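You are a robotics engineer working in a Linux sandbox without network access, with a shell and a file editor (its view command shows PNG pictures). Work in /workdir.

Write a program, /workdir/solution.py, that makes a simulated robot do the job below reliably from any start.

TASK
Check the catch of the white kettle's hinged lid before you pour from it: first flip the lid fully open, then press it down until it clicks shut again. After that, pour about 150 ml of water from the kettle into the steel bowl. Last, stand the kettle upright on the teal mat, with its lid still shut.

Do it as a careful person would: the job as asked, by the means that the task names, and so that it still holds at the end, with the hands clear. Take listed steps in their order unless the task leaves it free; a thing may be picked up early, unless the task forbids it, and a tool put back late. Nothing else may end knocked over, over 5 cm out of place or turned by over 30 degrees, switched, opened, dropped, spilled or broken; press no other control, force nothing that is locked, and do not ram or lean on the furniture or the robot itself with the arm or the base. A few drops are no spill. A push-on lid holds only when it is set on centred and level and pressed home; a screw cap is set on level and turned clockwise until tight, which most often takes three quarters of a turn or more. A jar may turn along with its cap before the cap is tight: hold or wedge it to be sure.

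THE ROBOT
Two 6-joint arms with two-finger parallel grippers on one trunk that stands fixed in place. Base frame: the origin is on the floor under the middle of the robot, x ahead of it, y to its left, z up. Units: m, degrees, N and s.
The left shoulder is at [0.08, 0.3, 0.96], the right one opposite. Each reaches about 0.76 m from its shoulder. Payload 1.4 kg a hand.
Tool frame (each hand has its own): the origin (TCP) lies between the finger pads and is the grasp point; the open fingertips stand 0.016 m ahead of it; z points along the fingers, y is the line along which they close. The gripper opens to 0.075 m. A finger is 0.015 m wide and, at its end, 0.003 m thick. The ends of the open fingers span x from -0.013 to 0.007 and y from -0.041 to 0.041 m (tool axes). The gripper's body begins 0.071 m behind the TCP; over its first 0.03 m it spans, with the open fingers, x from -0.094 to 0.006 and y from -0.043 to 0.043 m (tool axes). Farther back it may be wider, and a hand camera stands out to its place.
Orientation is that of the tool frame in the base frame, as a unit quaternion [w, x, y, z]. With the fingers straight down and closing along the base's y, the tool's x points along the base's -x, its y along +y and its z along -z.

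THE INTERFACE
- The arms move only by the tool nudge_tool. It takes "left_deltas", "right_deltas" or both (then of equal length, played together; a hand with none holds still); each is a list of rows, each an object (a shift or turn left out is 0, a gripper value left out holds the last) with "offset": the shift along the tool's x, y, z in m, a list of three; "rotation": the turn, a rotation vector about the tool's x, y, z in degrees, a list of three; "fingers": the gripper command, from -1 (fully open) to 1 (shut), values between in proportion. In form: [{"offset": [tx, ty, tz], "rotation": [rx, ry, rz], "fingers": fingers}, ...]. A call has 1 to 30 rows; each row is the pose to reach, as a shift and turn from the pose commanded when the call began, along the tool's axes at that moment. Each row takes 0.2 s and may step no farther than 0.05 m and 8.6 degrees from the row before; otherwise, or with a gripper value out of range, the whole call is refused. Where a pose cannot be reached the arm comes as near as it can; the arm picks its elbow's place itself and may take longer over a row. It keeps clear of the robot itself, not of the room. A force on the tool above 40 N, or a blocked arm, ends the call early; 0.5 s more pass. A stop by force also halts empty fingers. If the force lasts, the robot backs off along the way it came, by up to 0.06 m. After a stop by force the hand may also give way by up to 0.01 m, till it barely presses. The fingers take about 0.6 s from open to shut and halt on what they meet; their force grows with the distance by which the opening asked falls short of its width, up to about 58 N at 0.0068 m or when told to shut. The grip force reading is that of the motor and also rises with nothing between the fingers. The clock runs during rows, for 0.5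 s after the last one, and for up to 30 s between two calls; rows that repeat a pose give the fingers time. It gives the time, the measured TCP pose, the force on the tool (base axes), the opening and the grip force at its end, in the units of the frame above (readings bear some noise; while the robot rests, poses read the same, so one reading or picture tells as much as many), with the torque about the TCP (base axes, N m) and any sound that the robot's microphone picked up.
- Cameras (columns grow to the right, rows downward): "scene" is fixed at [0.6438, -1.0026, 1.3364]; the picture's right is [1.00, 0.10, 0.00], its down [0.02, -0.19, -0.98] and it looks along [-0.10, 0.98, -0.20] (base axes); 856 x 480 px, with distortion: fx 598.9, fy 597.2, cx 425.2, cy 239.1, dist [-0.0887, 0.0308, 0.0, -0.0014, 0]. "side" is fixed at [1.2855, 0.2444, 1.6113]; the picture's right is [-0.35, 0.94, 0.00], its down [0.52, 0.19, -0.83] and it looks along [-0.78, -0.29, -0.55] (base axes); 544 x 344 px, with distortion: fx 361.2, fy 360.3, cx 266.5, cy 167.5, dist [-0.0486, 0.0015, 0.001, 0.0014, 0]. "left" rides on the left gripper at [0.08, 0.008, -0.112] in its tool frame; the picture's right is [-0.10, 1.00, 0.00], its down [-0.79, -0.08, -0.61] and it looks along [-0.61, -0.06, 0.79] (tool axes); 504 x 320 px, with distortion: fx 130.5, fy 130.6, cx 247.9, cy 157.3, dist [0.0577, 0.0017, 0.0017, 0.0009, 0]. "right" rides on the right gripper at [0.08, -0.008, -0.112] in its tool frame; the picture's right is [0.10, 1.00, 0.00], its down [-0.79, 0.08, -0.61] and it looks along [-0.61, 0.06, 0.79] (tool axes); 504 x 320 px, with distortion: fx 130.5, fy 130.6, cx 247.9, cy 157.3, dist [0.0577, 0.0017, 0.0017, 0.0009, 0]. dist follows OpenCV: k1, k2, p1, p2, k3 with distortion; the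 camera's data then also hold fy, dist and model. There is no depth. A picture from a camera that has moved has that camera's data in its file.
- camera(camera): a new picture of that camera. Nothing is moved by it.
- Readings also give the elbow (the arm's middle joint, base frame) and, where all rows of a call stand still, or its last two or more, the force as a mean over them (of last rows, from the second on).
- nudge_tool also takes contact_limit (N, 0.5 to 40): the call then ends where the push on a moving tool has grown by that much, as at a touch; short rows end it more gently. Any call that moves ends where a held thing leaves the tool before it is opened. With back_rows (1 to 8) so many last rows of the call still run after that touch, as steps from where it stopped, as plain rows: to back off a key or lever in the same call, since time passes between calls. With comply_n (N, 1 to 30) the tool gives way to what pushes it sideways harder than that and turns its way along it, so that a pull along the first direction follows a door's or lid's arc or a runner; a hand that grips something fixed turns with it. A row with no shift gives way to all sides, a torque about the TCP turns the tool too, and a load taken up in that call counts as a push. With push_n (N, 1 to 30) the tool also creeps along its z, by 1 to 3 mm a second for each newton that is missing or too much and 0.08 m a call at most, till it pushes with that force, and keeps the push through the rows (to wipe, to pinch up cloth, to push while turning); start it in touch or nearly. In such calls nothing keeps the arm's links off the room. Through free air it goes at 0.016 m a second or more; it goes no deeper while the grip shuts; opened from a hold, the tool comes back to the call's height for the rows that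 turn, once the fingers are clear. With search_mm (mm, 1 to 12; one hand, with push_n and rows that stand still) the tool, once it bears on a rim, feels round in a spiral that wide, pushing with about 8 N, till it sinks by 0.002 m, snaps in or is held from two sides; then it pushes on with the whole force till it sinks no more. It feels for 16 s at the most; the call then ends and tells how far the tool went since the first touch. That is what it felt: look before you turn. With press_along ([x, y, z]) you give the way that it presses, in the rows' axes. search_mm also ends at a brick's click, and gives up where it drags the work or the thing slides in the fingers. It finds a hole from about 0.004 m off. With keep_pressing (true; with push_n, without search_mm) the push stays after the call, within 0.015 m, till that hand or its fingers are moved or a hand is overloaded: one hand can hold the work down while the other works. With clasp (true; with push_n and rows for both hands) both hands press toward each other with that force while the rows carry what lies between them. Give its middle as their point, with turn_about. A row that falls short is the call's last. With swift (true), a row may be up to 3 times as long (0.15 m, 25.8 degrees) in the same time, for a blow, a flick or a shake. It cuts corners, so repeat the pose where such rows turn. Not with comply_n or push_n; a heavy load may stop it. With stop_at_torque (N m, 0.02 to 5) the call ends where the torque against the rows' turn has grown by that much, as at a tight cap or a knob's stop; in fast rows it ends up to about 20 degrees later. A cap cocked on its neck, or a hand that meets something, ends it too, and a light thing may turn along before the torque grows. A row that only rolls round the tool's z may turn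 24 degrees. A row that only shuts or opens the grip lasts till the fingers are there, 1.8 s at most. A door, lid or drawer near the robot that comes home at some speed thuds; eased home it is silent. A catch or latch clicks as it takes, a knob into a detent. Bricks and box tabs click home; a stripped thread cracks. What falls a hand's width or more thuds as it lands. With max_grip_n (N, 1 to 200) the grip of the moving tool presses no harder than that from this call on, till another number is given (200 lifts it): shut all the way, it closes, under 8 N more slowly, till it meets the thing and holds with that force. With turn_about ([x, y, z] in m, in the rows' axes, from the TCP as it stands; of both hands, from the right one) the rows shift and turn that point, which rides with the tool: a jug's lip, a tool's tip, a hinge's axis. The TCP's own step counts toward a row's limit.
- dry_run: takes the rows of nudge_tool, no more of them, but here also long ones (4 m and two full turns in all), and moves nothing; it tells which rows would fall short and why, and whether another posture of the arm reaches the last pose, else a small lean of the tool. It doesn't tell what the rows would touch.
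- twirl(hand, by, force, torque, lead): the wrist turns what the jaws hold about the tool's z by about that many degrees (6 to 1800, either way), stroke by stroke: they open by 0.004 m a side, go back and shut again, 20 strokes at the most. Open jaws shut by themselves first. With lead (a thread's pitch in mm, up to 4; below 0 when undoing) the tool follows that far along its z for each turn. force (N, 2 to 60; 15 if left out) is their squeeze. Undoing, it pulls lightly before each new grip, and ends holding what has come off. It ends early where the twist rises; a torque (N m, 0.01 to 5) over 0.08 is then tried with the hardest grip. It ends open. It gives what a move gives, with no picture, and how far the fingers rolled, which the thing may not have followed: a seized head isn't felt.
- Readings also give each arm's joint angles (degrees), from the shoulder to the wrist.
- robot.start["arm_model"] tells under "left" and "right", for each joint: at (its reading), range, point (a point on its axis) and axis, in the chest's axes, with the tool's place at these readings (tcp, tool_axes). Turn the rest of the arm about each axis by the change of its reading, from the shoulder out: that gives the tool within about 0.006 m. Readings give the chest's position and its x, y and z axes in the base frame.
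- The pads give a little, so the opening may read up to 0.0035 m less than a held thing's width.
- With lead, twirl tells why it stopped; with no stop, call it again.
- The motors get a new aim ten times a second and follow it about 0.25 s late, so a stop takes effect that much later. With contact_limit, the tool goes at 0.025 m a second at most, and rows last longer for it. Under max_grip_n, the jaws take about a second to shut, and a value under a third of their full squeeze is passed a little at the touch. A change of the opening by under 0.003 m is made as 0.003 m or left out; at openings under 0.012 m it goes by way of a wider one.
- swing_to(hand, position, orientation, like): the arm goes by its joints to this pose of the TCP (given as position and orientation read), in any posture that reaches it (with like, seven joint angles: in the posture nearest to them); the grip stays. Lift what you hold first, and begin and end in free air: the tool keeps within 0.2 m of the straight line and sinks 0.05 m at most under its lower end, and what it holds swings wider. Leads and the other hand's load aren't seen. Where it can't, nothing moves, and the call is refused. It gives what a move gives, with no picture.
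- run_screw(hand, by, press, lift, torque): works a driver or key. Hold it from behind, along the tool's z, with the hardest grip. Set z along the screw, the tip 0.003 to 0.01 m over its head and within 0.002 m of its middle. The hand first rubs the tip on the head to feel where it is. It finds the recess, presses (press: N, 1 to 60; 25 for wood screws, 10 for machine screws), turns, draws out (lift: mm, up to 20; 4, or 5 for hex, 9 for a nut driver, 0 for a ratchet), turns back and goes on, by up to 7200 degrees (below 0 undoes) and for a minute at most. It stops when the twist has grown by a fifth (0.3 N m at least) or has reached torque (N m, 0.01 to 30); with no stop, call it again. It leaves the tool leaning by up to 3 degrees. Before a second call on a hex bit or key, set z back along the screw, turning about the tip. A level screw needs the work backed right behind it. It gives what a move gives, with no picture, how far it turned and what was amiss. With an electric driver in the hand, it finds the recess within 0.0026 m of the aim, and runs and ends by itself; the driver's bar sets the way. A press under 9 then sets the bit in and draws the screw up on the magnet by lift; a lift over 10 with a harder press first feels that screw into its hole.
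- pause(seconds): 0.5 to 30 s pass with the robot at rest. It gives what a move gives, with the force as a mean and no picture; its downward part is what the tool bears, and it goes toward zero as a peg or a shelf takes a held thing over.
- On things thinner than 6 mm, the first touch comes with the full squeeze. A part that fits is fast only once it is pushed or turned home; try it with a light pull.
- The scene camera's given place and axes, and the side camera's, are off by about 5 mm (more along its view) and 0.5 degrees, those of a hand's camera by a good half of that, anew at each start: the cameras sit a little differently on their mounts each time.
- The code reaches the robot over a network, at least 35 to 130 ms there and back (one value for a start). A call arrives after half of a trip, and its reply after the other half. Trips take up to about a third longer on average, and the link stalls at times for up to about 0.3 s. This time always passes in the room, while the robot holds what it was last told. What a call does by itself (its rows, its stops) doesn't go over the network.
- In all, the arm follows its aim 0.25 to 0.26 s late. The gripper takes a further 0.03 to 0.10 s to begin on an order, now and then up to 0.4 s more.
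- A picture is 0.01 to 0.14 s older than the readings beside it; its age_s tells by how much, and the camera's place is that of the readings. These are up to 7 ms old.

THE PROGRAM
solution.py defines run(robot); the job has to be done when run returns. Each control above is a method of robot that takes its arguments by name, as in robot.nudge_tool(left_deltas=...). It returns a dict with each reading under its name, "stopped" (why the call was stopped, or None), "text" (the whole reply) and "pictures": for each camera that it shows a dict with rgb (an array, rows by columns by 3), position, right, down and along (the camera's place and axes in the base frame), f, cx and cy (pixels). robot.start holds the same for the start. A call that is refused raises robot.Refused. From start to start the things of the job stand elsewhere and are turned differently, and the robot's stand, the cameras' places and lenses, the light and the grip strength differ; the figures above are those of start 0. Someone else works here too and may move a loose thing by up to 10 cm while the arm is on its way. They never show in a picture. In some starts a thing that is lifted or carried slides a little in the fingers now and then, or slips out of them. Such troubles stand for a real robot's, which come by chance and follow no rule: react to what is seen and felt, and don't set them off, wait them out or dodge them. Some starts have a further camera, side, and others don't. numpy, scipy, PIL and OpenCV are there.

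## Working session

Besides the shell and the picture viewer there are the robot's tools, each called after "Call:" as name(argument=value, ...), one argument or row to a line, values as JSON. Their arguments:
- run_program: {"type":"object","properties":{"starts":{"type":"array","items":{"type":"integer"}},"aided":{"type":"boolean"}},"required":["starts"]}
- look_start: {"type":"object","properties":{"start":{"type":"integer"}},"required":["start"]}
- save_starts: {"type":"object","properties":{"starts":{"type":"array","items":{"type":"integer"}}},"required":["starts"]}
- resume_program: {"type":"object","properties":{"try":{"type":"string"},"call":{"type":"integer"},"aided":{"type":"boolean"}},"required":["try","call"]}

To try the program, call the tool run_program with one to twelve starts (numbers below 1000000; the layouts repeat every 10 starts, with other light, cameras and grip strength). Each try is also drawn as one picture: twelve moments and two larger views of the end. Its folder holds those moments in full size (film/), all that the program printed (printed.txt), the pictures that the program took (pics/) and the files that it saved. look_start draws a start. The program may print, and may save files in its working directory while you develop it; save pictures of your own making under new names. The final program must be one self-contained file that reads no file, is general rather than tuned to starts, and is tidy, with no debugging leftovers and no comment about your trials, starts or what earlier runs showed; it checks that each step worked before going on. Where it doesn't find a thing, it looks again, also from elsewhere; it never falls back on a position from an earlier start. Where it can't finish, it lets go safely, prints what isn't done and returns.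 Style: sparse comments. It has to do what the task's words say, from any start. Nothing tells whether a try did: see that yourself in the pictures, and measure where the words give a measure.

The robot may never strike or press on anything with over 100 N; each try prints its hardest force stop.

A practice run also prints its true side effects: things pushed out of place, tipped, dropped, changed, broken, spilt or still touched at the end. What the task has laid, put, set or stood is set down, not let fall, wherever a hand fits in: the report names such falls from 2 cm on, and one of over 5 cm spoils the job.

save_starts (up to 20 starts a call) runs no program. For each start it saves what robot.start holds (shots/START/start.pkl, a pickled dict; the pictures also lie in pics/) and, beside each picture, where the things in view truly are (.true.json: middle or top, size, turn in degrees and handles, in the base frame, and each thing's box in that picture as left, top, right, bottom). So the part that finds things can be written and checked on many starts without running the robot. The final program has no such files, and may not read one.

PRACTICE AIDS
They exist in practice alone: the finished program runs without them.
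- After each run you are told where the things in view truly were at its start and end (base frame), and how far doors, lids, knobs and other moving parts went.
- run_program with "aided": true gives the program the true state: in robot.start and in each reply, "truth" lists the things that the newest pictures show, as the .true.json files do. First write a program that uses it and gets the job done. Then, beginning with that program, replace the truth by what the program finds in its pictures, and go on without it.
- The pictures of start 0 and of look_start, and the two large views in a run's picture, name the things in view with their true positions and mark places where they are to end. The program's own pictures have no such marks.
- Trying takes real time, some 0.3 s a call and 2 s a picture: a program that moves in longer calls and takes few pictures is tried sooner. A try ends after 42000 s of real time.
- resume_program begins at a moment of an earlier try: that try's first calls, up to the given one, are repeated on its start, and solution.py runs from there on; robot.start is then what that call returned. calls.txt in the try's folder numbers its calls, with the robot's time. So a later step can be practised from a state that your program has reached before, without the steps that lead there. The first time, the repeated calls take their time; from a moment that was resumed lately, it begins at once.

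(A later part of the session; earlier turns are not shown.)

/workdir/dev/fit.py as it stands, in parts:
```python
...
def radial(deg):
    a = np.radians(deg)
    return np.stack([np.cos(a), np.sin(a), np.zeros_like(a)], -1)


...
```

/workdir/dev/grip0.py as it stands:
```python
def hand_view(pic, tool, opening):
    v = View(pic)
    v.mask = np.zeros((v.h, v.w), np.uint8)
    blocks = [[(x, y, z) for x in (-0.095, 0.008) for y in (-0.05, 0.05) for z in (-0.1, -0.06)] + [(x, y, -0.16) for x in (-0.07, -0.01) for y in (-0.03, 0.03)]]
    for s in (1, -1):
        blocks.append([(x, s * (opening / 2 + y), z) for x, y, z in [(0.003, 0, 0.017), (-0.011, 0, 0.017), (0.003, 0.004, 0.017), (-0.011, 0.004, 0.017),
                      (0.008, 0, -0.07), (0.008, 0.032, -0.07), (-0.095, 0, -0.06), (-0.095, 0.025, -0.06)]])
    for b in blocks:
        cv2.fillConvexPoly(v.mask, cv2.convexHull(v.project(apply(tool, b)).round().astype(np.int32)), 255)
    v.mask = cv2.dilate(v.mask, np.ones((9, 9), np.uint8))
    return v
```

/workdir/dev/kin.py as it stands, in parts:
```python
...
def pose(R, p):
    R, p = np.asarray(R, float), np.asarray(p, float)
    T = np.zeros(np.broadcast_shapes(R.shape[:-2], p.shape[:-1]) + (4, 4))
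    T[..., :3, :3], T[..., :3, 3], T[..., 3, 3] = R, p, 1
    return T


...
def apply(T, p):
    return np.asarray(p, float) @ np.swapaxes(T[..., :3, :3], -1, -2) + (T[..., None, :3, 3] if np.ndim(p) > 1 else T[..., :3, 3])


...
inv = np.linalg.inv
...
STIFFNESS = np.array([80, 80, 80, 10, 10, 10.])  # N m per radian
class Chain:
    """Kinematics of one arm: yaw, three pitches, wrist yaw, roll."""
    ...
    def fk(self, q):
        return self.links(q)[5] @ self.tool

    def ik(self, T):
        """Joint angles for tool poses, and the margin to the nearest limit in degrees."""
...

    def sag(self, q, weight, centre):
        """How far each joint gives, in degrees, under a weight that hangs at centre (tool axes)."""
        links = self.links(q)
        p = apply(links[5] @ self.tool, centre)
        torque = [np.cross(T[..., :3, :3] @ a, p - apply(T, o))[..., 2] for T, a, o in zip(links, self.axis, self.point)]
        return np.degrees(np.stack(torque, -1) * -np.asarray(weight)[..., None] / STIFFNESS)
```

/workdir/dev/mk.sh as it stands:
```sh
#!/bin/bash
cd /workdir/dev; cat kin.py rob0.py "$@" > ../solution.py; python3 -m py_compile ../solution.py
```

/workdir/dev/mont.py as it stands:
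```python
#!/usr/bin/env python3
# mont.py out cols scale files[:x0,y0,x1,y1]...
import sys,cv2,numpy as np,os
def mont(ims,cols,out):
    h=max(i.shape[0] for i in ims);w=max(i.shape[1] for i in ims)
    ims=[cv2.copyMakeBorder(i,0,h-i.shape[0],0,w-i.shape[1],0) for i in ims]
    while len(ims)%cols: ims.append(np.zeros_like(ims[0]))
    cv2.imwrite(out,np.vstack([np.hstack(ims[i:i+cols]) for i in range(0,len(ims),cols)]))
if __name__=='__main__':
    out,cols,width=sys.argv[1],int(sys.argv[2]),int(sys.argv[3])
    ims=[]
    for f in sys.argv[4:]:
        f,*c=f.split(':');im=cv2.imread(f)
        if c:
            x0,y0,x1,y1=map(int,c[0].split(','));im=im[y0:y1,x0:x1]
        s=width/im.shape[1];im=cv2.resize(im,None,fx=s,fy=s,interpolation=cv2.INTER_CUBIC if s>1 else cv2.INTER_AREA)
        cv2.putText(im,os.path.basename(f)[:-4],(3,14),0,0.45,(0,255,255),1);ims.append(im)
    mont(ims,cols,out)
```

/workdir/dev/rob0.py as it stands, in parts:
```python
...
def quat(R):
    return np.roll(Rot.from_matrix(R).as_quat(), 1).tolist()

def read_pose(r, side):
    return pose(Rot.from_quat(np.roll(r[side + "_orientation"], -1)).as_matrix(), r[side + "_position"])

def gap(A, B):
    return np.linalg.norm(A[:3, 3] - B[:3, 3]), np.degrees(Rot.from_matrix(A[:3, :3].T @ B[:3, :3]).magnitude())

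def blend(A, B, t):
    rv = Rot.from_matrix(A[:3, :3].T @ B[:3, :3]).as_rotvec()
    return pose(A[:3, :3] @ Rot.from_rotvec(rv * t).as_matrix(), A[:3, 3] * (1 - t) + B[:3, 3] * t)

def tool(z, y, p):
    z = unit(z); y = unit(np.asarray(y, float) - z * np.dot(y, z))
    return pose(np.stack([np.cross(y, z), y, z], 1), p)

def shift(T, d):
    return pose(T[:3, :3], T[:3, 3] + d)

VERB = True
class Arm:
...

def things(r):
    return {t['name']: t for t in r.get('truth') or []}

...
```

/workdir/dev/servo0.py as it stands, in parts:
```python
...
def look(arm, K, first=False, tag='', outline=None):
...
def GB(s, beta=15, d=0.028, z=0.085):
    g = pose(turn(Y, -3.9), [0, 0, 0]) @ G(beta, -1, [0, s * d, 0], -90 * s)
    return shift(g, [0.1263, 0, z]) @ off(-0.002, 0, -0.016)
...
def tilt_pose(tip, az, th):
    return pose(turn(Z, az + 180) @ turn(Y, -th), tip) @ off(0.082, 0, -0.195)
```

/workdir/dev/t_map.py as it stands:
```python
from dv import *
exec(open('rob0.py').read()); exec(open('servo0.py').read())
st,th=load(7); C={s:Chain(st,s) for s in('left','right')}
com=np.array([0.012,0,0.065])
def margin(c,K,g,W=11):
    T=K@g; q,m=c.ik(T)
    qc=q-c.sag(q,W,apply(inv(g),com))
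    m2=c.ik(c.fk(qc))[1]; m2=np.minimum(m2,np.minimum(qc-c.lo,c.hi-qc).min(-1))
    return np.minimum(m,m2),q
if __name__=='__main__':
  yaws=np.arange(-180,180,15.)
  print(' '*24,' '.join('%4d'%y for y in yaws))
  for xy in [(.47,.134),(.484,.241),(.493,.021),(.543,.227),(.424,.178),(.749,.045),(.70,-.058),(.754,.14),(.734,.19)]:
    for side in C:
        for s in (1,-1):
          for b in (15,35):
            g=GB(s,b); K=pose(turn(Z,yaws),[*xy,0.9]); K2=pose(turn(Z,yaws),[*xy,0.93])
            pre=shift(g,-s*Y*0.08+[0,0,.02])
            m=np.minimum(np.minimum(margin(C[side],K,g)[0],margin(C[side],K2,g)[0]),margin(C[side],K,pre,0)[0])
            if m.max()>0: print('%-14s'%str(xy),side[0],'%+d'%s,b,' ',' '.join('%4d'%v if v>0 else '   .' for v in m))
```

```bash
cd /workdir
cd dev; python3 - <<'E'
s=open('kin.py').read()
i=s.index('    def sag(')
s=s[:i]+'''    def sag(self, q, force, point):
        """How far each joint gives, in degrees, under a force (base axes) at a point (tool axes)."""
        links = self.links(q)
        p = apply(links[5] @ self.tool, point)
        torque = [np.sum(T[..., :3, :3] @ a * np.cross(p - apply(T, o), force), -1) for T, a, o in zip(links, self.axis, self.point)]
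        return np.degrees(np.stack(torque, -1) / STIFFNESS)
'''
open('kin.py','w').write(s)
s=open('t_map.py').read().replace('c.sag(q,W,','c.sag(q,-W*Z,'); open('t_map.py','w').write(s)
E
cat > arm2.py <<'E'

class Arm:
    """One arm. goal is where the tool should read; the command leads it by the give of the joints."""

    def __init__(self, robot, side, shared):
        self.robot, self.side, self.shared = robot, side, shared
        self.chain = Chain(robot.start, side)
        self.command = self.goal = self.now
        self.bias = np.zeros(6)
        self.force, self.point = np.zeros(3), np.zeros(3)

    def read(self, name):
        return self.shared["reply"][f"{self.side}_{name}"]

    @property
    def now(self):
        return read_pose(self.shared["reply"], self.side)

    def joints(self, T):
        return self.chain.ik(T)[0]

    def lag(self):
        return self.joints(self.now) - self.joints(self.command)

    def error(self):
        return self.joints(self.goal) - self.joints(self.now)

    def aim(self, T, force, point):
        q = self.joints(T)
        q = q - self.chain.sag(q, force, point) + self.bias
        return self.chain.fk(np.clip(q, self.chain.lo + 0.3, self.chain.hi - 0.3))

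    def note(self, reply):
        self.shared["reply"] = reply
        ex = [l for l in reply['text'].split('\n') if l and not l.startswith(('left_', 'right_', 'time_s', 'chest', 'left joints', 'right joints', 'stops so far'))]
        if ex: print('      >>', self.side, round(reply['time_s'], 1), ex)
        if 'out of reach' in reply['text']:
            raise RuntimeError(reply['text'])
        if reply["stopped"]:
            self.command = self.goal = self.now
            self.bias, self.force = np.zeros(6), np.zeros(3)

    def rows(self, poses, fingers=None, **options):
        for i in range(0, len(poses), 30):
            rows = []
            for T in poses[i:i + 30]:
                D = inv(self.command) @ T
                rows.append({"offset": D[:3, 3].tolist(), "rotation": np.degrees(Rot.from_matrix(D[:3, :3]).as_rotvec()).tolist()})
                if fingers is not None:
                    rows[-1]["fingers"] = fingers
            reply = self.robot.nudge_tool(**{self.side + "_deltas": rows}, **options)
            self.command = T
            self.note(reply)
            if reply["stopped"]:
                break

    def hop(self, T):
        q = np.insert(self.joints(T), 2, 0)
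        reply = self.robot.swing_to(hand=self.side, position=T[:3, 3].tolist(), orientation=quat(T[:3, :3]), like=q.tolist())
        self.command = T
        self.note(reply)

    def go(self, *targets, force=None, point=None, by_joints=False, step=0.03, deg=6, **options):
        force = self.force if force is None else np.asarray(force, float)
        point = self.point if point is None else point
        way, fine = [self.goal, *targets], []
        t = np.linspace(0, 1, 31)[1:]
        for A, B in zip(way, way[1:]):
            if by_joints:
                fine.append(self.chain.fk(self.joints(A) + np.outer(t, self.joints(B) - self.joints(A))))
            else:
                fine.append(blend(A, B, t))
        fine = np.concatenate(fine)
        t = np.linspace(0, 1, len(fine) + 1)[1:, None]
        aims = self.aim(fine, self.force + t * (force - self.force), point)
        aims = np.concatenate([self.command[None], aims])
        d, a = gap(aims[:-1], aims[1:])
        s = np.r_[0, np.cumsum(np.maximum(d / step, a / deg) + 1e-9)]
        at = np.interp(np.linspace(0, s[-1], int(np.ceil(s[-1])) + 1)[1:], s, np.arange(len(s)))
        k = np.minimum(at.astype(int), len(s) - 2)
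        poses = blend(aims[k], aims[k + 1], at - k)
        self.goal, self.force, self.point = way[-1], force, point
        if np.abs(self.joints(self.goal) - self.joints(poses[-1])).max() < 6:
            self.rows(poses, **options)
        else:
            for T in poses:
                self.hop(T)

    def move(self, *targets, **options):
        self.go(*targets, by_joints=True, **options)

    def settle(self, *targets, tol=0.002, tries=4, **options):
        if targets:
            self.go(*targets, **options)
        for _ in range(tries):
            d, a = gap(self.goal, self.now)
            if d < tol and a < tol * 700:
                break
            self.bias += 0.9 * self.error()
            self.go(self.goal)

    def grip(self, fingers, **options):
        self.rows([self.command] * 2, fingers, **options)

    def wait(self, seconds):
        self.note(self.robot.pause(seconds=seconds))

    def anchor(self):
        """Takes the pose that is read as the goal, with the command left as it is."""
        self.goal = self.now
        q = self.joints(self.goal)
        self.bias = self.joints(self.command) - q + self.chain.sag(q, self.force, self.point)

    @property
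    def r(self): return self.shared['reply']
    def q(self): return np.array(self.read("joint angles"))[[0, 1, 3, 4, 5, 6]]
    def log(self, tag='', pic=None):
        f = lambda v, n: np.array2string(np.asarray(v), precision=n, floatmode='fixed', suppress_small=True)
        t = ''
        if pic:
            th = things(self.robot.camera(camera=pic))
            if 'kettle lid' in th: t = f"lid {th['kettle lid']['now']} {th['kettle lid']['centre']}"
            if 'kettle' in th: t += f" yaw {th['kettle']['yaw']} tilt {th['kettle']['tilt']} foot {th['kettle']['foot_top_z'][0]}"
        print(f"{tag:8s} {self.r['time_s']:.1f} {self.side[0]} err {f((self.now[:3,3]-self.goal[:3,3])*1000,0)} {f(-self.error(),1)} lag {f(self.lag(),2)} F {self.read('wrist_force')} M {self.read('moment')} gap {self.read('finger_gap')} {t}")

def take_B(A, K, s, beta=15):
    g = GB(s, beta); back = -s * Y
    A.move(K @ shift(g, back * 0.10 + [0.02, 0, 0.08]))
    K = look(A, K, True)
    A.settle(K @ shift(g, back * 0.08 + [0, 0, 0.015]), tol=0.003, fingers=-0.3); K = look(A, K)
    A.settle(K @ shift(g, back * 0.045 + [0, 0, 0.004])); K = look(A, K)
    A.settle(K @ g); K = look(A, K)
    A.grip(1); A.log('handle'); return look(A, K)
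E
python3 - <<'E'
s=open('/workdir/dev/rob0.py').read()
i,j=s.index('def gap('),s.index('def tool(')
s=s[:i]+'''def gap(A, B):
    turned = Rot.from_matrix(np.swapaxes(A[..., :3, :3], -1, -2) @ B[..., :3, :3])
    return np.linalg.norm(A[..., :3, 3] - B[..., :3, 3], axis=-1), np.degrees(turned.magnitude())

def blend(A, B, t):
    t = np.asarray(t, float)[..., None]
    v = Rot.from_matrix(np.swapaxes(A[..., :3, :3], -1, -2) @ B[..., :3, :3]).as_rotvec()
    return pose(A[..., :3, :3] @ Rot.from_rotvec(v * t).as_matrix(), A[..., :3, 3] * (1 - t) + B[..., :3, 3] * t)

'''+s[j:]
i,j=s.index('VERB = True'),s.index('def things(')
s=s[:i]+s[j:]
open('/workdir/dev/rob0.py','w').write(s)
E
cat > e14.py <<'E'
def PP(B,az,t,u=0.08):
    h=min(u/np.tan(np.radians(max(t,1)))+0.04,0.195*np.cos(np.radians(t))+0.045)
    return tilt_pose(np.r_[B[:2]-(0.13-u)*radial(az)[:2],1.025+h],az,t)
def com(t): return np.array([np.interp(t,[0,70],[0.012,-0.012]),0,np.interp(t,[0,70],[0.06,0.08])])
def weigh(R, c):
    q = R.joints(R.command); e = np.array([0, 0, 0, 1., 0, 0]); out = []
    for s in (-1, 1):
        R.hop(R.chain.fk(q + s * 2.5 * e)); R.hop(R.chain.fk(q)); R.wait(0.6); out.append(R.lag())
    per = R.chain.sag(R.joints(R.now), -Z, c)
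    m = np.mean(out, 0)
    print('      weigh', np.round(m / per, 2)[1:4], 'lag4', round(m[3], 3), 'fric', round((out[1][3] - out[0][3]) / 2, 2), 'per', round(per[3], 3), 'q', R.q())
    return m[3] / per[3]
def run(robot):
    B = np.array([0.546, -0.155, 0.962]); sh = dict(reply=robot.start)
    R = Arm(robot, 'right', sh)
    g = GB(-1)
    c = lambda t: apply(inv(g), com(t))
    R.go(R.goal, force=-9 * Z, point=c(0), step=0.02, deg=4); R.log('w9', 'scene')
    R.go(shift(R.goal, [0, 0, 0.04]), force=-10 * Z, step=0.015, deg=3); R.log('up', 'scene')
    W = weigh(R, c(0))
    R.go(shift(R.goal, [-0.03, -0.08, 0.06]), shift(R.goal, [-0.05, -0.15, 0.13]), force=-W * Z, step=0.025); R.log('high', 'scene')
    az = -60
    P = lambda t: PP(B, az, t) @ g
    R.move(P(0), step=0.025, deg=5); R.log('over', 'scene')
    weigh(R, c(0))
    for t in (15, 30, 40, 45):
        R.go(P(t), point=c(t), step=0.025, deg=5); R.log(f't={t}')
    R.log('', 'scene')
    W = weigh(R, c(45))
    R.go(P(45), force=-W * Z); R.log('45', 'scene')
    weigh(R, c(45)); weigh(R, c(45))
E
./mk.sh cam.py fit.py kmodel.py grip0.py servo0.py arm2.py e14.py
```

```text
(no output)
```

Call:
resume_program(
  try="013_start2",
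  call=17,
  aided=true,
)

```text
start 2: the program ran to its end; ended at 83 s after 82 calls; force stops 0; side effects: kettle tipped; kettle is still touched; picture: runs/018_start2/film.png
truly, at the start (base frame, m): kettle lid middle [0.484, 0.241, 1.099], turned to -0.0 degrees (shut 0.0, open 82.0); kettle middle [0.456, 0.24, 0.998], turned -177.0 degrees; steel mixing bowl middle [0.546, -0.155, 0.962], turned -142.0 degrees; silicone mat middle [0.713, 0.143, 0.903], turned 102.0 degrees; silicone spatula middle [0.468, -0.481, 0.906], turned -90.0 degrees; cream jar lid middle [0.665, -0.5, 0.949], turned -80.0 degrees; cream jar middle [0.665, -0.5, 0.926], turned -80.0 degrees; cream jar lid middle [0.645, -0.625, 0.949], turned -60.0 degrees
truly, at the end (base frame, m): kettle lid middle [0.486, -0.055, 1.208], turned to -0.0 degrees (shut 0.0, open 82.0); kettle middle [0.443, 0.02, 1.15], turned 117.0 degrees; steel mixing bowl middle [0.546, -0.155, 0.962], turned -142.0 degrees; silicone mat middle [0.713, 0.143, 0.903], turned 102.0 degrees; kettle switch middle [0.494, 0.125, 1.104], turned to -0.0 degrees (shut 0.0, open 14.0); medium glass beaker middle [0.701, 0.321, 0.947], turned -102.0 degrees
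truly, parts that move: kettle lid turns from 0 (shut) to 82 (open) degrees: -0 at the start, -0 to -0 on the way, -0 at the end; kettle switch turns from 0 (shut) to 14 (open) degrees: 0 at the start, 0 to 0 on the way, -0 at the end
oot 0.9
up       27.8 r err [  1.  -2. -20.] [-0.1  0.9  1.5 -0.6  0.1 -0.2] lag [-0.13  5.64  5.05 12.94  0.37  5.49] F [-4.7, -7.3, -15.7] M [0.25, 1.03, -0.02] gap 0.0212 lid -0.0 [0.485, 0.246, 1.107] yaw 180.0 tilt 4 foot 0.901
solution.py:596: RuntimeWarning: divide by zero encountered in divide
  print('      weigh', np.round(m / per, 2)[1:4], 'lag4', round(m[3], 3), 'fric', round((out[1][3] - out[0][3]) / 2, 2), 'per', round(per[3], 3), 'q', R.q())
      weigh [12.03 12.53 10.32] lag4 13.612 fric 0.36 per 1.319 q [51.9 41.9 67.   3.5 49.4 -4.4]
high     39.6 r err [  2.   3. -15.] [ 0.1  1.2  1.0 -0.6  0.3  0.5] lag [ 0.13  4.97  4.50 13.12  1.10  6.38] F [3.0, 3.9, -11.3] M [0.08, 1.16, -0.12] gap 0.0212 lid -0.0 [0.435, 0.103, 1.244] yaw 180.0 tilt 4 foot 1.038
over     50.5 r err [-1. -4. -0.] [-0.3 -0.4 -0.2  1.5 -0.7 -0.3] lag [-0.32  2.88  2.84 10.96 -3.06  5.98] F [0.0, -1.3, -10.0] M [1.0, 0.44, 0.08] gap 0.0212 lid -0.0 [0.467, -0.033, 1.275] yaw 118.0 tilt 4 foot 1.067
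      weigh [ 8.93 10.35 10.22] lag4 9.43 fric 0.25 per 0.923 q [ 50.6   8.9  83.9  12.9 108.9   9.3]
t=15     59.1 r err [-1. -2.  2.] [-0.1 -0.5  0.4 -0.2 -0.0 -0.1] lag [-0.05  2.91  3.38  9.94 -1.87  5.14] F [-1.5, -2.0, -11.6] M [1.16, 0.28, -0.01] gap 0.0212 
t=30     62.3 r err [  2.   4. -11.] [ 0.2  1.1 -0.0  0.4  0.0 -0.2] lag [ 0.18  4.53  3.11 11.40 -1.13  3.74] F [5.9, 7.5, -3.3] M [0.82, 0.36, -0.07] gap 0.0212 
t=40     64.7 r err [  2.   4. -11.] [ 0.1  1.2 -0.3  0.6 -0.2 -0.2] lag [ 0.10  4.74  2.95 12.28 -0.84  2.72] F [2.7, 3.1, -8.8] M [0.78, 0.26, -0.05] gap 0.0212 
t=45     66.2 r err [  3.   4. -11.] [ 0.1  1.3 -0.5  0.7  0.0 -0.6] lag [ 0.14  4.84  2.83 12.66 -0.45  1.80] F [0.5, 1.2, -10.9] M [0.77, 0.22, -0.05] gap 0.0212 
         66.2 r err [  3.   4. -11.] [ 0.1  1.3 -0.5  0.7  0.0 -0.6] lag [ 0.14  4.84  2.83 12.66 -0.45  1.80] F [0.5, 1.2, -10.9] M [0.77, 0.22, -0.05] gap 0.0212 lid -0.0 [0.486, -0.054, 1.206] yaw 117.0 tilt 40 foot 0.998
      weigh [13.59  9.77 10.96] lag4 12.275 fric 0.81 per 1.12 q [44.1  8.  81.7 12.  92.5 50. ]
45       72.4 r err [ 2.  3. -7.] [ 0.1  1.0 -0.2  0.2 -0.1 -0.3] lag [ 0.08  4.68  3.25 12.83 -0.56  2.26] F [2.9, 4.7, -8.4] M [0.71, 0.24, -0.06] gap 0.0212 lid -0.0 [0.486, -0.055, 1.208] yaw 117.0 tilt 41 foot 1.001
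      weigh [13.5  10.44 10.95] lag4 12.452 fric 0.57 per 1.137 q [44.   7.7 81.8 11.4 92.5 49.9]
      weigh [13.25 10.58 10.97] lag4 12.518 fric 0.31 per 1.141 q [44.   7.7 81.8 11.2 92.5 49.9]
```

```bash
cd /workdir; d=$(ls -d runs/* | tail -1); cut -c1-290 $d/printed.txt; tail -2 $d/calls.txt
```

```text
w9       24.7 r err [2. 1. 5.] [-0.0 -0.2 -0.1 -0.7  0.2 -0.8] lag [-0.04  4.01  2.98 11.52  0.38  4.31] F [-1.2, -3.0, -10.9] M [0.27, 0.83, -0.04] gap 0.0212 lid -0.0 [0.482, 0.244, 1.099] yaw 180.0 tilt 0 foot 0.9
up       27.8 r err [  1.  -2. -20.] [-0.1  0.9  1.5 -0.6  0.1 -0.2] lag [-0.13  5.64  5.05 12.94  0.37  5.49] F [-4.7, -7.3, -15.7] M [0.25, 1.03, -0.02] gap 0.0212 lid -0.0 [0.485, 0.246, 1.107] yaw 180.0 tilt 4 foot 0.901
solution.py:596: RuntimeWarning: divide by zero encountered in divide
  print('      weigh', np.round(m / per, 2)[1:4], 'lag4', round(m[3], 3), 'fric', round((out[1][3] - out[0][3]) / 2, 2), 'per', round(per[3], 3), 'q', R.q())
      weigh [12.03 12.53 10.32] lag4 13.612 fric 0.36 per 1.319 q [51.9 41.9 67.   3.5 49.4 -4.4]
high     39.6 r err [  2.   3. -15.] [ 0.1  1.2  1.0 -0.6  0.3  0.5] lag [ 0.13  4.97  4.50 13.12  1.10  6.38] F [3.0, 3.9, -11.3] M [0.08, 1.16, -0.12] gap 0.0212 lid -0.0 [0.435, 0.103, 1.244] yaw 180.0 tilt 4 foot 1.038
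over     50.5 r err [-1. -4. -0.] [-0.3 -0.4 -0.2  1.5 -0.7 -0.3] lag [-0.32  2.88  2.84 10.96 -3.06  5.98] F [0.0, -1.3, -10.0] M [1.0, 0.44, 0.08] gap 0.0212 lid -0.0 [0.467, -0.033, 1.275] yaw 118.0 tilt 4 foot 1.067
      weigh [ 8.93 10.35 10.22] lag4 9.43 fric 0.25 per 0.923 q [ 50.6   8.9  83.9  12.9 108.9   9.3]
t=15     59.1 r err [-1. -2.  2.] [-0.1 -0.5  0.4 -0.2 -0.0 -0.1] lag [-0.05  2.91  3.38  9.94 -1.87  5.14] F [-1.5, -2.0, -11.6] M [1.16, 0.28, -0.01] gap 0.0212 
t=30     62.3 r err [  2.   4. -11.] [ 0.2  1.1 -0.0  0.4  0.0 -0.2] lag [ 0.18  4.53  3.11 11.40 -1.13  3.74] F [5.9, 7.5, -3.3] M [0.82, 0.36, -0.07] gap 0.0212 
t=40     64.7 r err [  2.   4. -11.] [ 0.1  1.2 -0.3  0.6 -0.2 -0.2] lag [ 0.10  4.74  2.95 12.28 -0.84  2.72] F [2.7, 3.1, -8.8] M [0.78, 0.26, -0.05] gap 0.0212 
t=45     66.2 r err [  3.   4. -11.] [ 0.1  1.3 -0.5  0.7  0.0 -0.6] lag [ 0.14  4.84  2.83 12.66 -0.45  1.80] F [0.5, 1.2, -10.9] M [0.77, 0.22, -0.05] gap 0.0212 
         66.2 r err [  3.   4. -11.] [ 0.1  1.3 -0.5  0.7  0.0 -0.6] lag [ 0.14  4.84  2.83 12.66 -0.45  1.80] F [0.5, 1.2, -10.9] M [0.77, 0.22, -0.05] gap 0.0212 lid -0.0 [0.486, -0.054, 1.206] yaw 117.0 tilt 40 foot 0.998
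      weigh [13.59  9.77 10.96] lag4 12.275 fric 0.81 per 1.12 q [44.1  8.  81.7 12.  92.5 50. ]
45       72.4 r err [ 2.  3. -7.] [ 0.1  1.0 -0.2  0.2 -0.1 -0.3] lag [ 0.08  4.68  3.25 12.83 -0.56  2.26] F [2.9, 4.7, -8.4] M [0.71, 0.24, -0.06] gap 0.0212 lid -0.0 [0.486, -0.055, 1.208] yaw 117.0 tilt 41 foot 1.001
      weigh [13.5  10.44 10.95] lag4 12.452 fric 0.57 per 1.137 q [44.   7.7 81.8 11.4 92.5 49.9]
      weigh [13.25 10.58 10.97] lag4 12.518 fric 0.31 per 1.141 q [44.   7.7 81.8 11.2 92.5 49.9]
98 82.1 s swing_to
99 83.2 s pause
```

```bash
cd /workdir/dev; cat > e15.py <<'E'
def PP(B,az,t,u=0.08):
    h=min(u/np.tan(np.radians(max(t,1)))+0.04,0.195*np.cos(np.radians(t))+0.045)
    return tilt_pose(np.r_[B[:2]-(0.13-u)*radial(az)[:2],1.025+h],az,t)
def com(t): return np.array([np.interp(t,[0,70],[0.012,-0.012]),0,np.interp(t,[0,70],[0.06,0.08])])
def weigh(R, c, steps=(3, 1.5, 0.7, 0)):
    q = R.joints(R.command); e = np.array([0, 0, 0, 1., 0, 0]); out = []; W = []
    for s in (1, -1):
        for a in steps: R.hop(R.chain.fk(q + s * a * e))
        R.wait(0.5); out.append(R.lag()); W.append(R.lag()[3] / R.chain.sag(R.joints(R.now), -Z, c)[3])
    m = np.mean(out, 0)
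    print('      weigh', np.round(np.mean(W), 3), np.round(W, 3), 'lag', np.round(m, 2), 'fric', round((out[1][3] - out[0][3]) / 2, 2))
    return np.mean(W)
def run(robot):
    B = np.array([0.546, -0.155, 0.962]); sh = dict(reply=robot.start)
    R = Arm(robot, 'right', sh)
    g = GB(-1); az = -60
    c = lambda t: apply(inv(g), com(t))
    P = lambda t: PP(B, az, t) @ g
    R.goal, R.force, R.point = P(45), -10.96 * Z, c(45); R.hop(R.aim(R.goal, R.force, R.point))
    weigh(R, c(45)); weigh(R, c(45))
    last = 60
    for top in (66, 72, 75, 78, 81, 84):
        R.go(P(last), point=c(last), step=0.02, deg=4)
        for t in np.arange(last + 1, top + 0.1, 1):
            R.go(P(t), point=c(t)); R.wait(0.5)
            print(t, round(R.lag()[3] / R.chain.sag(R.joints(R.now), -Z, c(t))[3], 2), end=' | ')
        R.log(f'top {top}', 'scene')
        for i in range(3):
            R.wait(1.5); print(round(R.lag()[3] / R.chain.sag(R.joints(R.now), -Z, c(t))[3], 2), end=' | ')
        R.log(f'top {top}', 'side')
        R.go(P(45), point=c(45), step=0.02, deg=4)
        weigh(R, c(45)); robot.camera(camera='side')
        last = top - 3
E
./mk.sh cam.py fit.py kmodel.py grip0.py servo0.py arm2.py e15.py
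```

```text
(no output)
```

Call:
resume_program(
  try="018_start2",
  call=99,
  aided=true,
)

```text
start 2: the program ran to its end; ended at 326 s after 283 calls; force stops 0; side effects: kettle tipped; kettle is still touched; picture: runs/019_start2/film.png
truly, at the start (base frame, m): kettle lid middle [0.484, 0.241, 1.099], turned to -0.0 degrees (shut 0.0, open 82.0); kettle middle [0.456, 0.24, 0.998], turned -177.0 degrees; steel mixing bowl middle [0.546, -0.155, 0.962], turned -142.0 degrees; silicone mat middle [0.713, 0.143, 0.903], turned 102.0 degrees; silicone spatula middle [0.468, -0.481, 0.906], turned -90.0 degrees; cream jar lid middle [0.665, -0.5, 0.949], turned -80.0 degrees; cream jar middle [0.665, -0.5, 0.926], turned -80.0 degrees; cream jar lid middle [0.645, -0.625, 0.949], turned -60.0 degrees
truly, at the end (base frame, m): kettle lid middle [0.495, -0.045, 1.216], turned to -0.0 degrees (shut 0.0, open 82.0); kettle middle [0.439, 0.021, 1.157], turned 128.0 degrees; steel mixing bowl middle [0.546, -0.155, 0.962], turned -142.0 degrees; silicone mat middle [0.713, 0.143, 0.903], turned 102.0 degrees; kettle switch middle [0.469, 0.133, 1.111], turned to -0.0 degrees (shut 0.0, open 14.0)
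truly, parts that move: kettle lid turns from 0 (shut) to 82 (open) degrees: -0 at the start, -0 to -0 on the way, -0 at the end; kettle switch turns from 0 (shut) to 14 (open) degrees: 0 at the start, 0 to 0 on the way, -0 at the end
9 | 73.0 11.74 | 74.0 11.07 | 75.0 11.21 | top 75   189.0 r err [ 4.  2. -5.] [ 0.1  0.9 -0.5  0.3  0.2 -1.2] lag [ 0.12  4.58  3.05 13.47  0.39 -2.63] F [5.1, 3.8, -6.9] M [0.1, -0.02, -0.01] gap 0.0202 lid -0.0 [0.514, -0.083, 1.17] yaw 126.0 tilt 69 foot 1.023
11.19 | 11.18 | 11.18 | top 75   195.2 r err [ 3.  2. -5.] [ 0.1  0.8 -0.5  0.2  0.2 -1.2] lag [ 0.10  4.54  3.13 13.45  0.37 -2.63] F [3.7, 3.2, -6.7] M [0.13, -0.03, -0.01] gap 0.0202 lid -0.0 [0.514, -0.084, 1.17] yaw 126.0 tilt 69 foot 1.023
      weigh 10.775 [11.508 10.042] lag [-0.24  2.98  3.84 12.55 -0.94  1.89] fric -0.7
73.0 11.39 | 74.0 11.05 | 75.0 11.21 | 76.0 11.14 | 77.0 11.15 | 78.0 11.27 | top 78   226.2 r err [ 3.  3. -5.] [ 0.2  0.8 -0.5  0.3  0.3 -1.2] lag [ 0.23  4.52  3.07 13.44  0.49 -3.07] F [4.9, 4.3, -6.9] M [0.07, -0.07, 0.04] gap 0.0202 lid -0.0 [0.516, -0.088, 1.166] yaw 127.0 tilt 72 foot 1.028
11.25 | 11.2 | 11.45 | top 78   232.3 r err [ 3.  3. -5.] [ 0.2  0.8 -0.5  0.5  0.3 -1.1] lag [ 0.20  4.50  3.05 13.63  0.51 -3.00] F [4.6, 3.7, -7.3] M [0.08, -0.03, -0.03] gap 0.0202 lid -0.0 [0.516, -0.088, 1.166] yaw 127.0 tilt 72 foot 1.027
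      weigh 10.615 [11.292  9.937] lag [-0.12  3.    3.74 12.4  -0.62  1.75] fric -0.67
76.0 11.58 | 77.0 11.59 | 78.0 11.4 | 79.0 11.72 | 80.0 10.98 | 81.0 11.42 | top 81   264.8 r err [ 3.  3. -4.] [ 0.2  0.9 -0.8  0.5  0.3 -1.0] lag [ 0.25  4.54  2.78 13.48  0.45 -3.36] F [5.2, 3.2, -5.9] M [-0.01, -0.11, 0.0] gap 0.0202 lid -0.0 [0.519, -0.091, 1.164] yaw 129.0 tilt 75 foot 1.034
11.4 | 11.38 | 11.39 | top 81   271.0 r err [ 3.  3. -4.] [ 0.2  0.8 -0.7  0.5  0.3 -1.0] lag [ 0.22  4.51  2.86 13.44  0.42 -3.36] F [5.1, 2.7, -6.9] M [0.01, -0.13, -0.01] gap 0.0202 lid -0.0 [0.519, -0.092, 1.163] yaw 129.0 tilt 75 foot 1.033
      weigh 10.87 [11.632 10.107] lag [-0.09  3.03  3.67 12.65 -0.49  1.89] fric -0.75
79.0 10.83 | 80.0 11.06 | 81.0 11.23 | 82.0 11.39 | 83.0 11.24 | 84.0 10.95 | top 84   304.0 r err [ 3.  2. -2.] [ 0.1  0.9 -0.8  0.0 -0.0 -0.9] lag [ 0.09  4.50  2.80 12.78  0.05 -3.68] F [3.9, 3.0, -6.4] M [-0.06, -0.14, -0.04] gap 0.0196 lid -0.0 [0.526, -0.089, 1.162] yaw 145.0 tilt 78 foot 1.037
10.93 | 10.69 | 10.67 | top 84   310.2 r err [ 3.  2. -2.] [ 0.1  0.8 -0.5 -0.3  0.1 -0.9] lag [ 0.10  4.41  3.07 12.49  0.17 -3.68] F [4.2, 3.7, -7.2] M [-0.05, -0.13, -0.06] gap 0.0196 lid -0.0 [0.526, -0.09, 1.161] yaw 145.0 tilt 78 foot 1.037
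      weigh 10.673 [11.417  9.929] lag [-0.09  3.02  3.74 12.45 -0.54  1.71] fric -0.74
```

```bash
cd /workdir; d=$(ls -d runs/* | tail -1); cut -c1-330 $d/printed.txt; tail -2 $d/calls.txt; ls $d/pics | grep png | tr '\n' ' '
```

```text
      weigh 10.813 [11.328 10.299] lag [ 0.12  4.49  3.45 12.4  -0.46  1.9 ] fric -0.49
      weigh 10.593 [11.196  9.989] lag [ 0.07  4.46  3.36 12.2  -0.49  1.95] fric -0.59
61.0 11.19 | 62.0 11.13 | 63.0 11.37 | 64.0 11.48 | 65.0 11.52 | 66.0 11.21 | top 66   114.3 r err [ 4.  3. -6.] [ 0.2  1.0 -0.5  0.2  0.6 -1.0] lag [ 0.22  4.74  3.09 13.55  0.73 -1.08] F [4.4, 3.9, -6.7] M [0.3, 0.04, -0.06] gap 0.0206 lid -0.0 [0.504, -0.075, 1.179] yaw 120.0 tilt 61 foot 1.009
11.21 | 11.21 | 11.21 | top 66   120.5 r err [ 4.  3. -6.] [ 0.2  1.0 -0.5  0.2  0.6 -1.0] lag [ 0.19  4.68  3.15 13.55  0.70 -1.08] F [4.8, 3.8, -7.2] M [0.32, 0.04, -0.04] gap 0.0206 lid -0.0 [0.504, -0.076, 1.18] yaw 120.0 tilt 60 foot 1.009
      weigh 10.748 [11.91   9.587] lag [-0.06  3.04  3.62 12.52 -0.41  2.01] fric -1.16
64.0 11.35 | 65.0 11.08 | 66.0 11.37 | 67.0 11.25 | 68.0 11.67 | 69.0 11.16 | 70.0 11.53 | 71.0 11.8 | 72.0 11.04 | top 72   153.4 r err [ 4.  3. -6.] [ 0.1  0.9 -0.4  0.0  0.3 -1.2] lag [ 0.11  4.64  3.17 13.34  0.45 -2.11] F [5.2, 3.5, -6.0] M [0.16, -0.02, -0.03] gap 0.0204 lid -0.0 [0.513, -0.079, 1.172] yaw 125.0 tilt 66 fo
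11.04 | 11.11 | 11.11 | top 72   159.8 r err [ 4.  2. -6.] [ 0.1  0.9 -0.4  0.1  0.2 -1.0] lag [ 0.07  4.60  3.21 13.42  0.42 -1.98] F [4.7, 3.3, -6.8] M [0.14, -0.01, -0.04] gap 0.0202 lid -0.0 [0.512, -0.079, 1.172] yaw 125.0 tilt 66 foot 1.018
      weigh 10.808 [11.476 10.14 ] lag [-0.03  3.05  3.56 12.59 -0.36  1.85] fric -0.65
70.0 11.28 | 71.0 11.26 | 72.0 11.19 | 73.0 11.74 | 74.0 11.07 | 75.0 11.21 | top 75   189.0 r err [ 4.  2. -5.] [ 0.1  0.9 -0.5  0.3  0.2 -1.2] lag [ 0.12  4.58  3.05 13.47  0.39 -2.63] F [5.1, 3.8, -6.9] M [0.1, -0.02, -0.01] gap 0.0202 lid -0.0 [0.514, -0.083, 1.17] yaw 126.0 tilt 69 foot 1.023
11.19 | 11.18 | 11.18 | top 75   195.2 r err [ 3.  2. -5.] [ 0.1  0.8 -0.5  0.2  0.2 -1.2] lag [ 0.10  4.54  3.13 13.45  0.37 -2.63] F [3.7, 3.2, -6.7] M [0.13, -0.03, -0.01] gap 0.0202 lid -0.0 [0.514, -0.084, 1.17] yaw 126.0 tilt 69 foot 1.023
      weigh 10.775 [11.508 10.042] lag [-0.24  2.98  3.84 12.55 -0.94  1.89] fric -0.7
73.0 11.39 | 74.0 11.05 | 75.0 11.21 | 76.0 11.14 | 77.0 11.15 | 78.0 11.27 | top 78   226.2 r err [ 3.  3. -5.] [ 0.2  0.8 -0.5  0.3  0.3 -1.2] lag [ 0.23  4.52  3.07 13.44  0.49 -3.07] F [4.9, 4.3, -6.9] M [0.07, -0.07, 0.04] gap 0.0202 lid -0.0 [0.516, -0.088, 1.166] yaw 127.0 tilt 72 foot 1.028
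11.25 | 11.2 | 11.45 | top 78   232.3 r err [ 3.  3. -5.] [ 0.2  0.8 -0.5  0.5  0.3 -1.1] lag [ 0.20  4.50  3.05 13.63  0.51 -3.00] F [4.6, 3.7, -7.3] M [0.08, -0.03, -0.03] gap 0.0202 lid -0.0 [0.516, -0.088, 1.166] yaw 127.0 tilt 72 foot 1.027
      weigh 10.615 [11.292  9.937] lag [-0.12  3.    3.74 12.4  -0.62  1.75] fric -0.67
76.0 11.58 | 77.0 11.59 | 78.0 11.4 | 79.0 11.72 | 80.0 10.98 | 81.0 11.42 | top 81   264.8 r err [ 3.  3. -4.] [ 0.2  0.9 -0.8  0.5  0.3 -1.0] lag [ 0.25  4.54  2.78 13.48  0.45 -3.36] F [5.2, 3.2, -5.9] M [-0.01, -0.11, 0.0] gap 0.0202 lid -0.0 [0.519, -0.091, 1.164] yaw 129.0 tilt 75 foot 1.034
11.4 | 11.38 | 11.39 | top 81   271.0 r err [ 3.  3. -4.] [ 0.2  0.8 -0.7  0.5  0.3 -1.0] lag [ 0.22  4.51  2.86 13.44  0.42 -3.36] F [5.1, 2.7, -6.9] M [0.01, -0.13, -0.01] gap 0.0202 lid -0.0 [0.519, -0.092, 1.163] yaw 129.0 tilt 75 foot 1.033
      weigh 10.87 [11.632 10.107] lag [-0.09  3.03  3.67 12.65 -0.49  1.89] fric -0.75
79.0 10.83 | 80.0 11.06 | 81.0 11.23 | 82.0 11.39 | 83.0 11.24 | 84.0 10.95 | top 84   304.0 r err [ 3.  2. -2.] [ 0.1  0.9 -0.8  0.0 -0.0 -0.9] lag [ 0.09  4.50  2.80 12.78  0.05 -3.68] F [3.9, 3.0, -6.4] M [-0.06, -0.14, -0.04] gap 0.0196 lid -0.0 [0.526, -0.089, 1.162] yaw 145.0 tilt 78 foot 1.037
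10.93 | 10.69 | 10.67 | top 84   310.2 r err [ 3.  2. -2.] [ 0.1  0.8 -0.5 -0.3  0.1 -0.9] lag [ 0.10  4.41  3.07 12.49  0.17 -3.68] F [4.2, 3.7, -7.2] M [-0.05, -0.13, -0.06] gap 0.0196 lid -0.0 [0.526, -0.09, 1.161] yaw 145.0 tilt 78 foot 1.037
      weigh 10.673 [11.417  9.929] lag [-0.09  3.02  3.74 12.45 -0.54  1.71] fric -0.74
381 326.2 s pause
382 326.2 s camera
160_scene.png 165_side.png 183_side.png 210_scene.png 214_side.png 234_side.png 254_scene.png 258_side.png 279_side.png 300_scene.png 304_side.png 325_side.png 347_scene.png 351_side.png 372_side.png 395_scene.png 399_side.png 421_side.png 
```

```bash
cd /workdir/runs/019_start2/pics; python3 ../../../dev/mont.py ../../../tmp/a.png 3 500 210_scene.png:340,170,560,400 347_scene.png:340,170,560,400 395_scene.png:340,170,560,400 183_side.png:120,60,340,280 399_side.png:120,60,340,280 421_side.png:120,60,340,280
```

```text
(no output)
```

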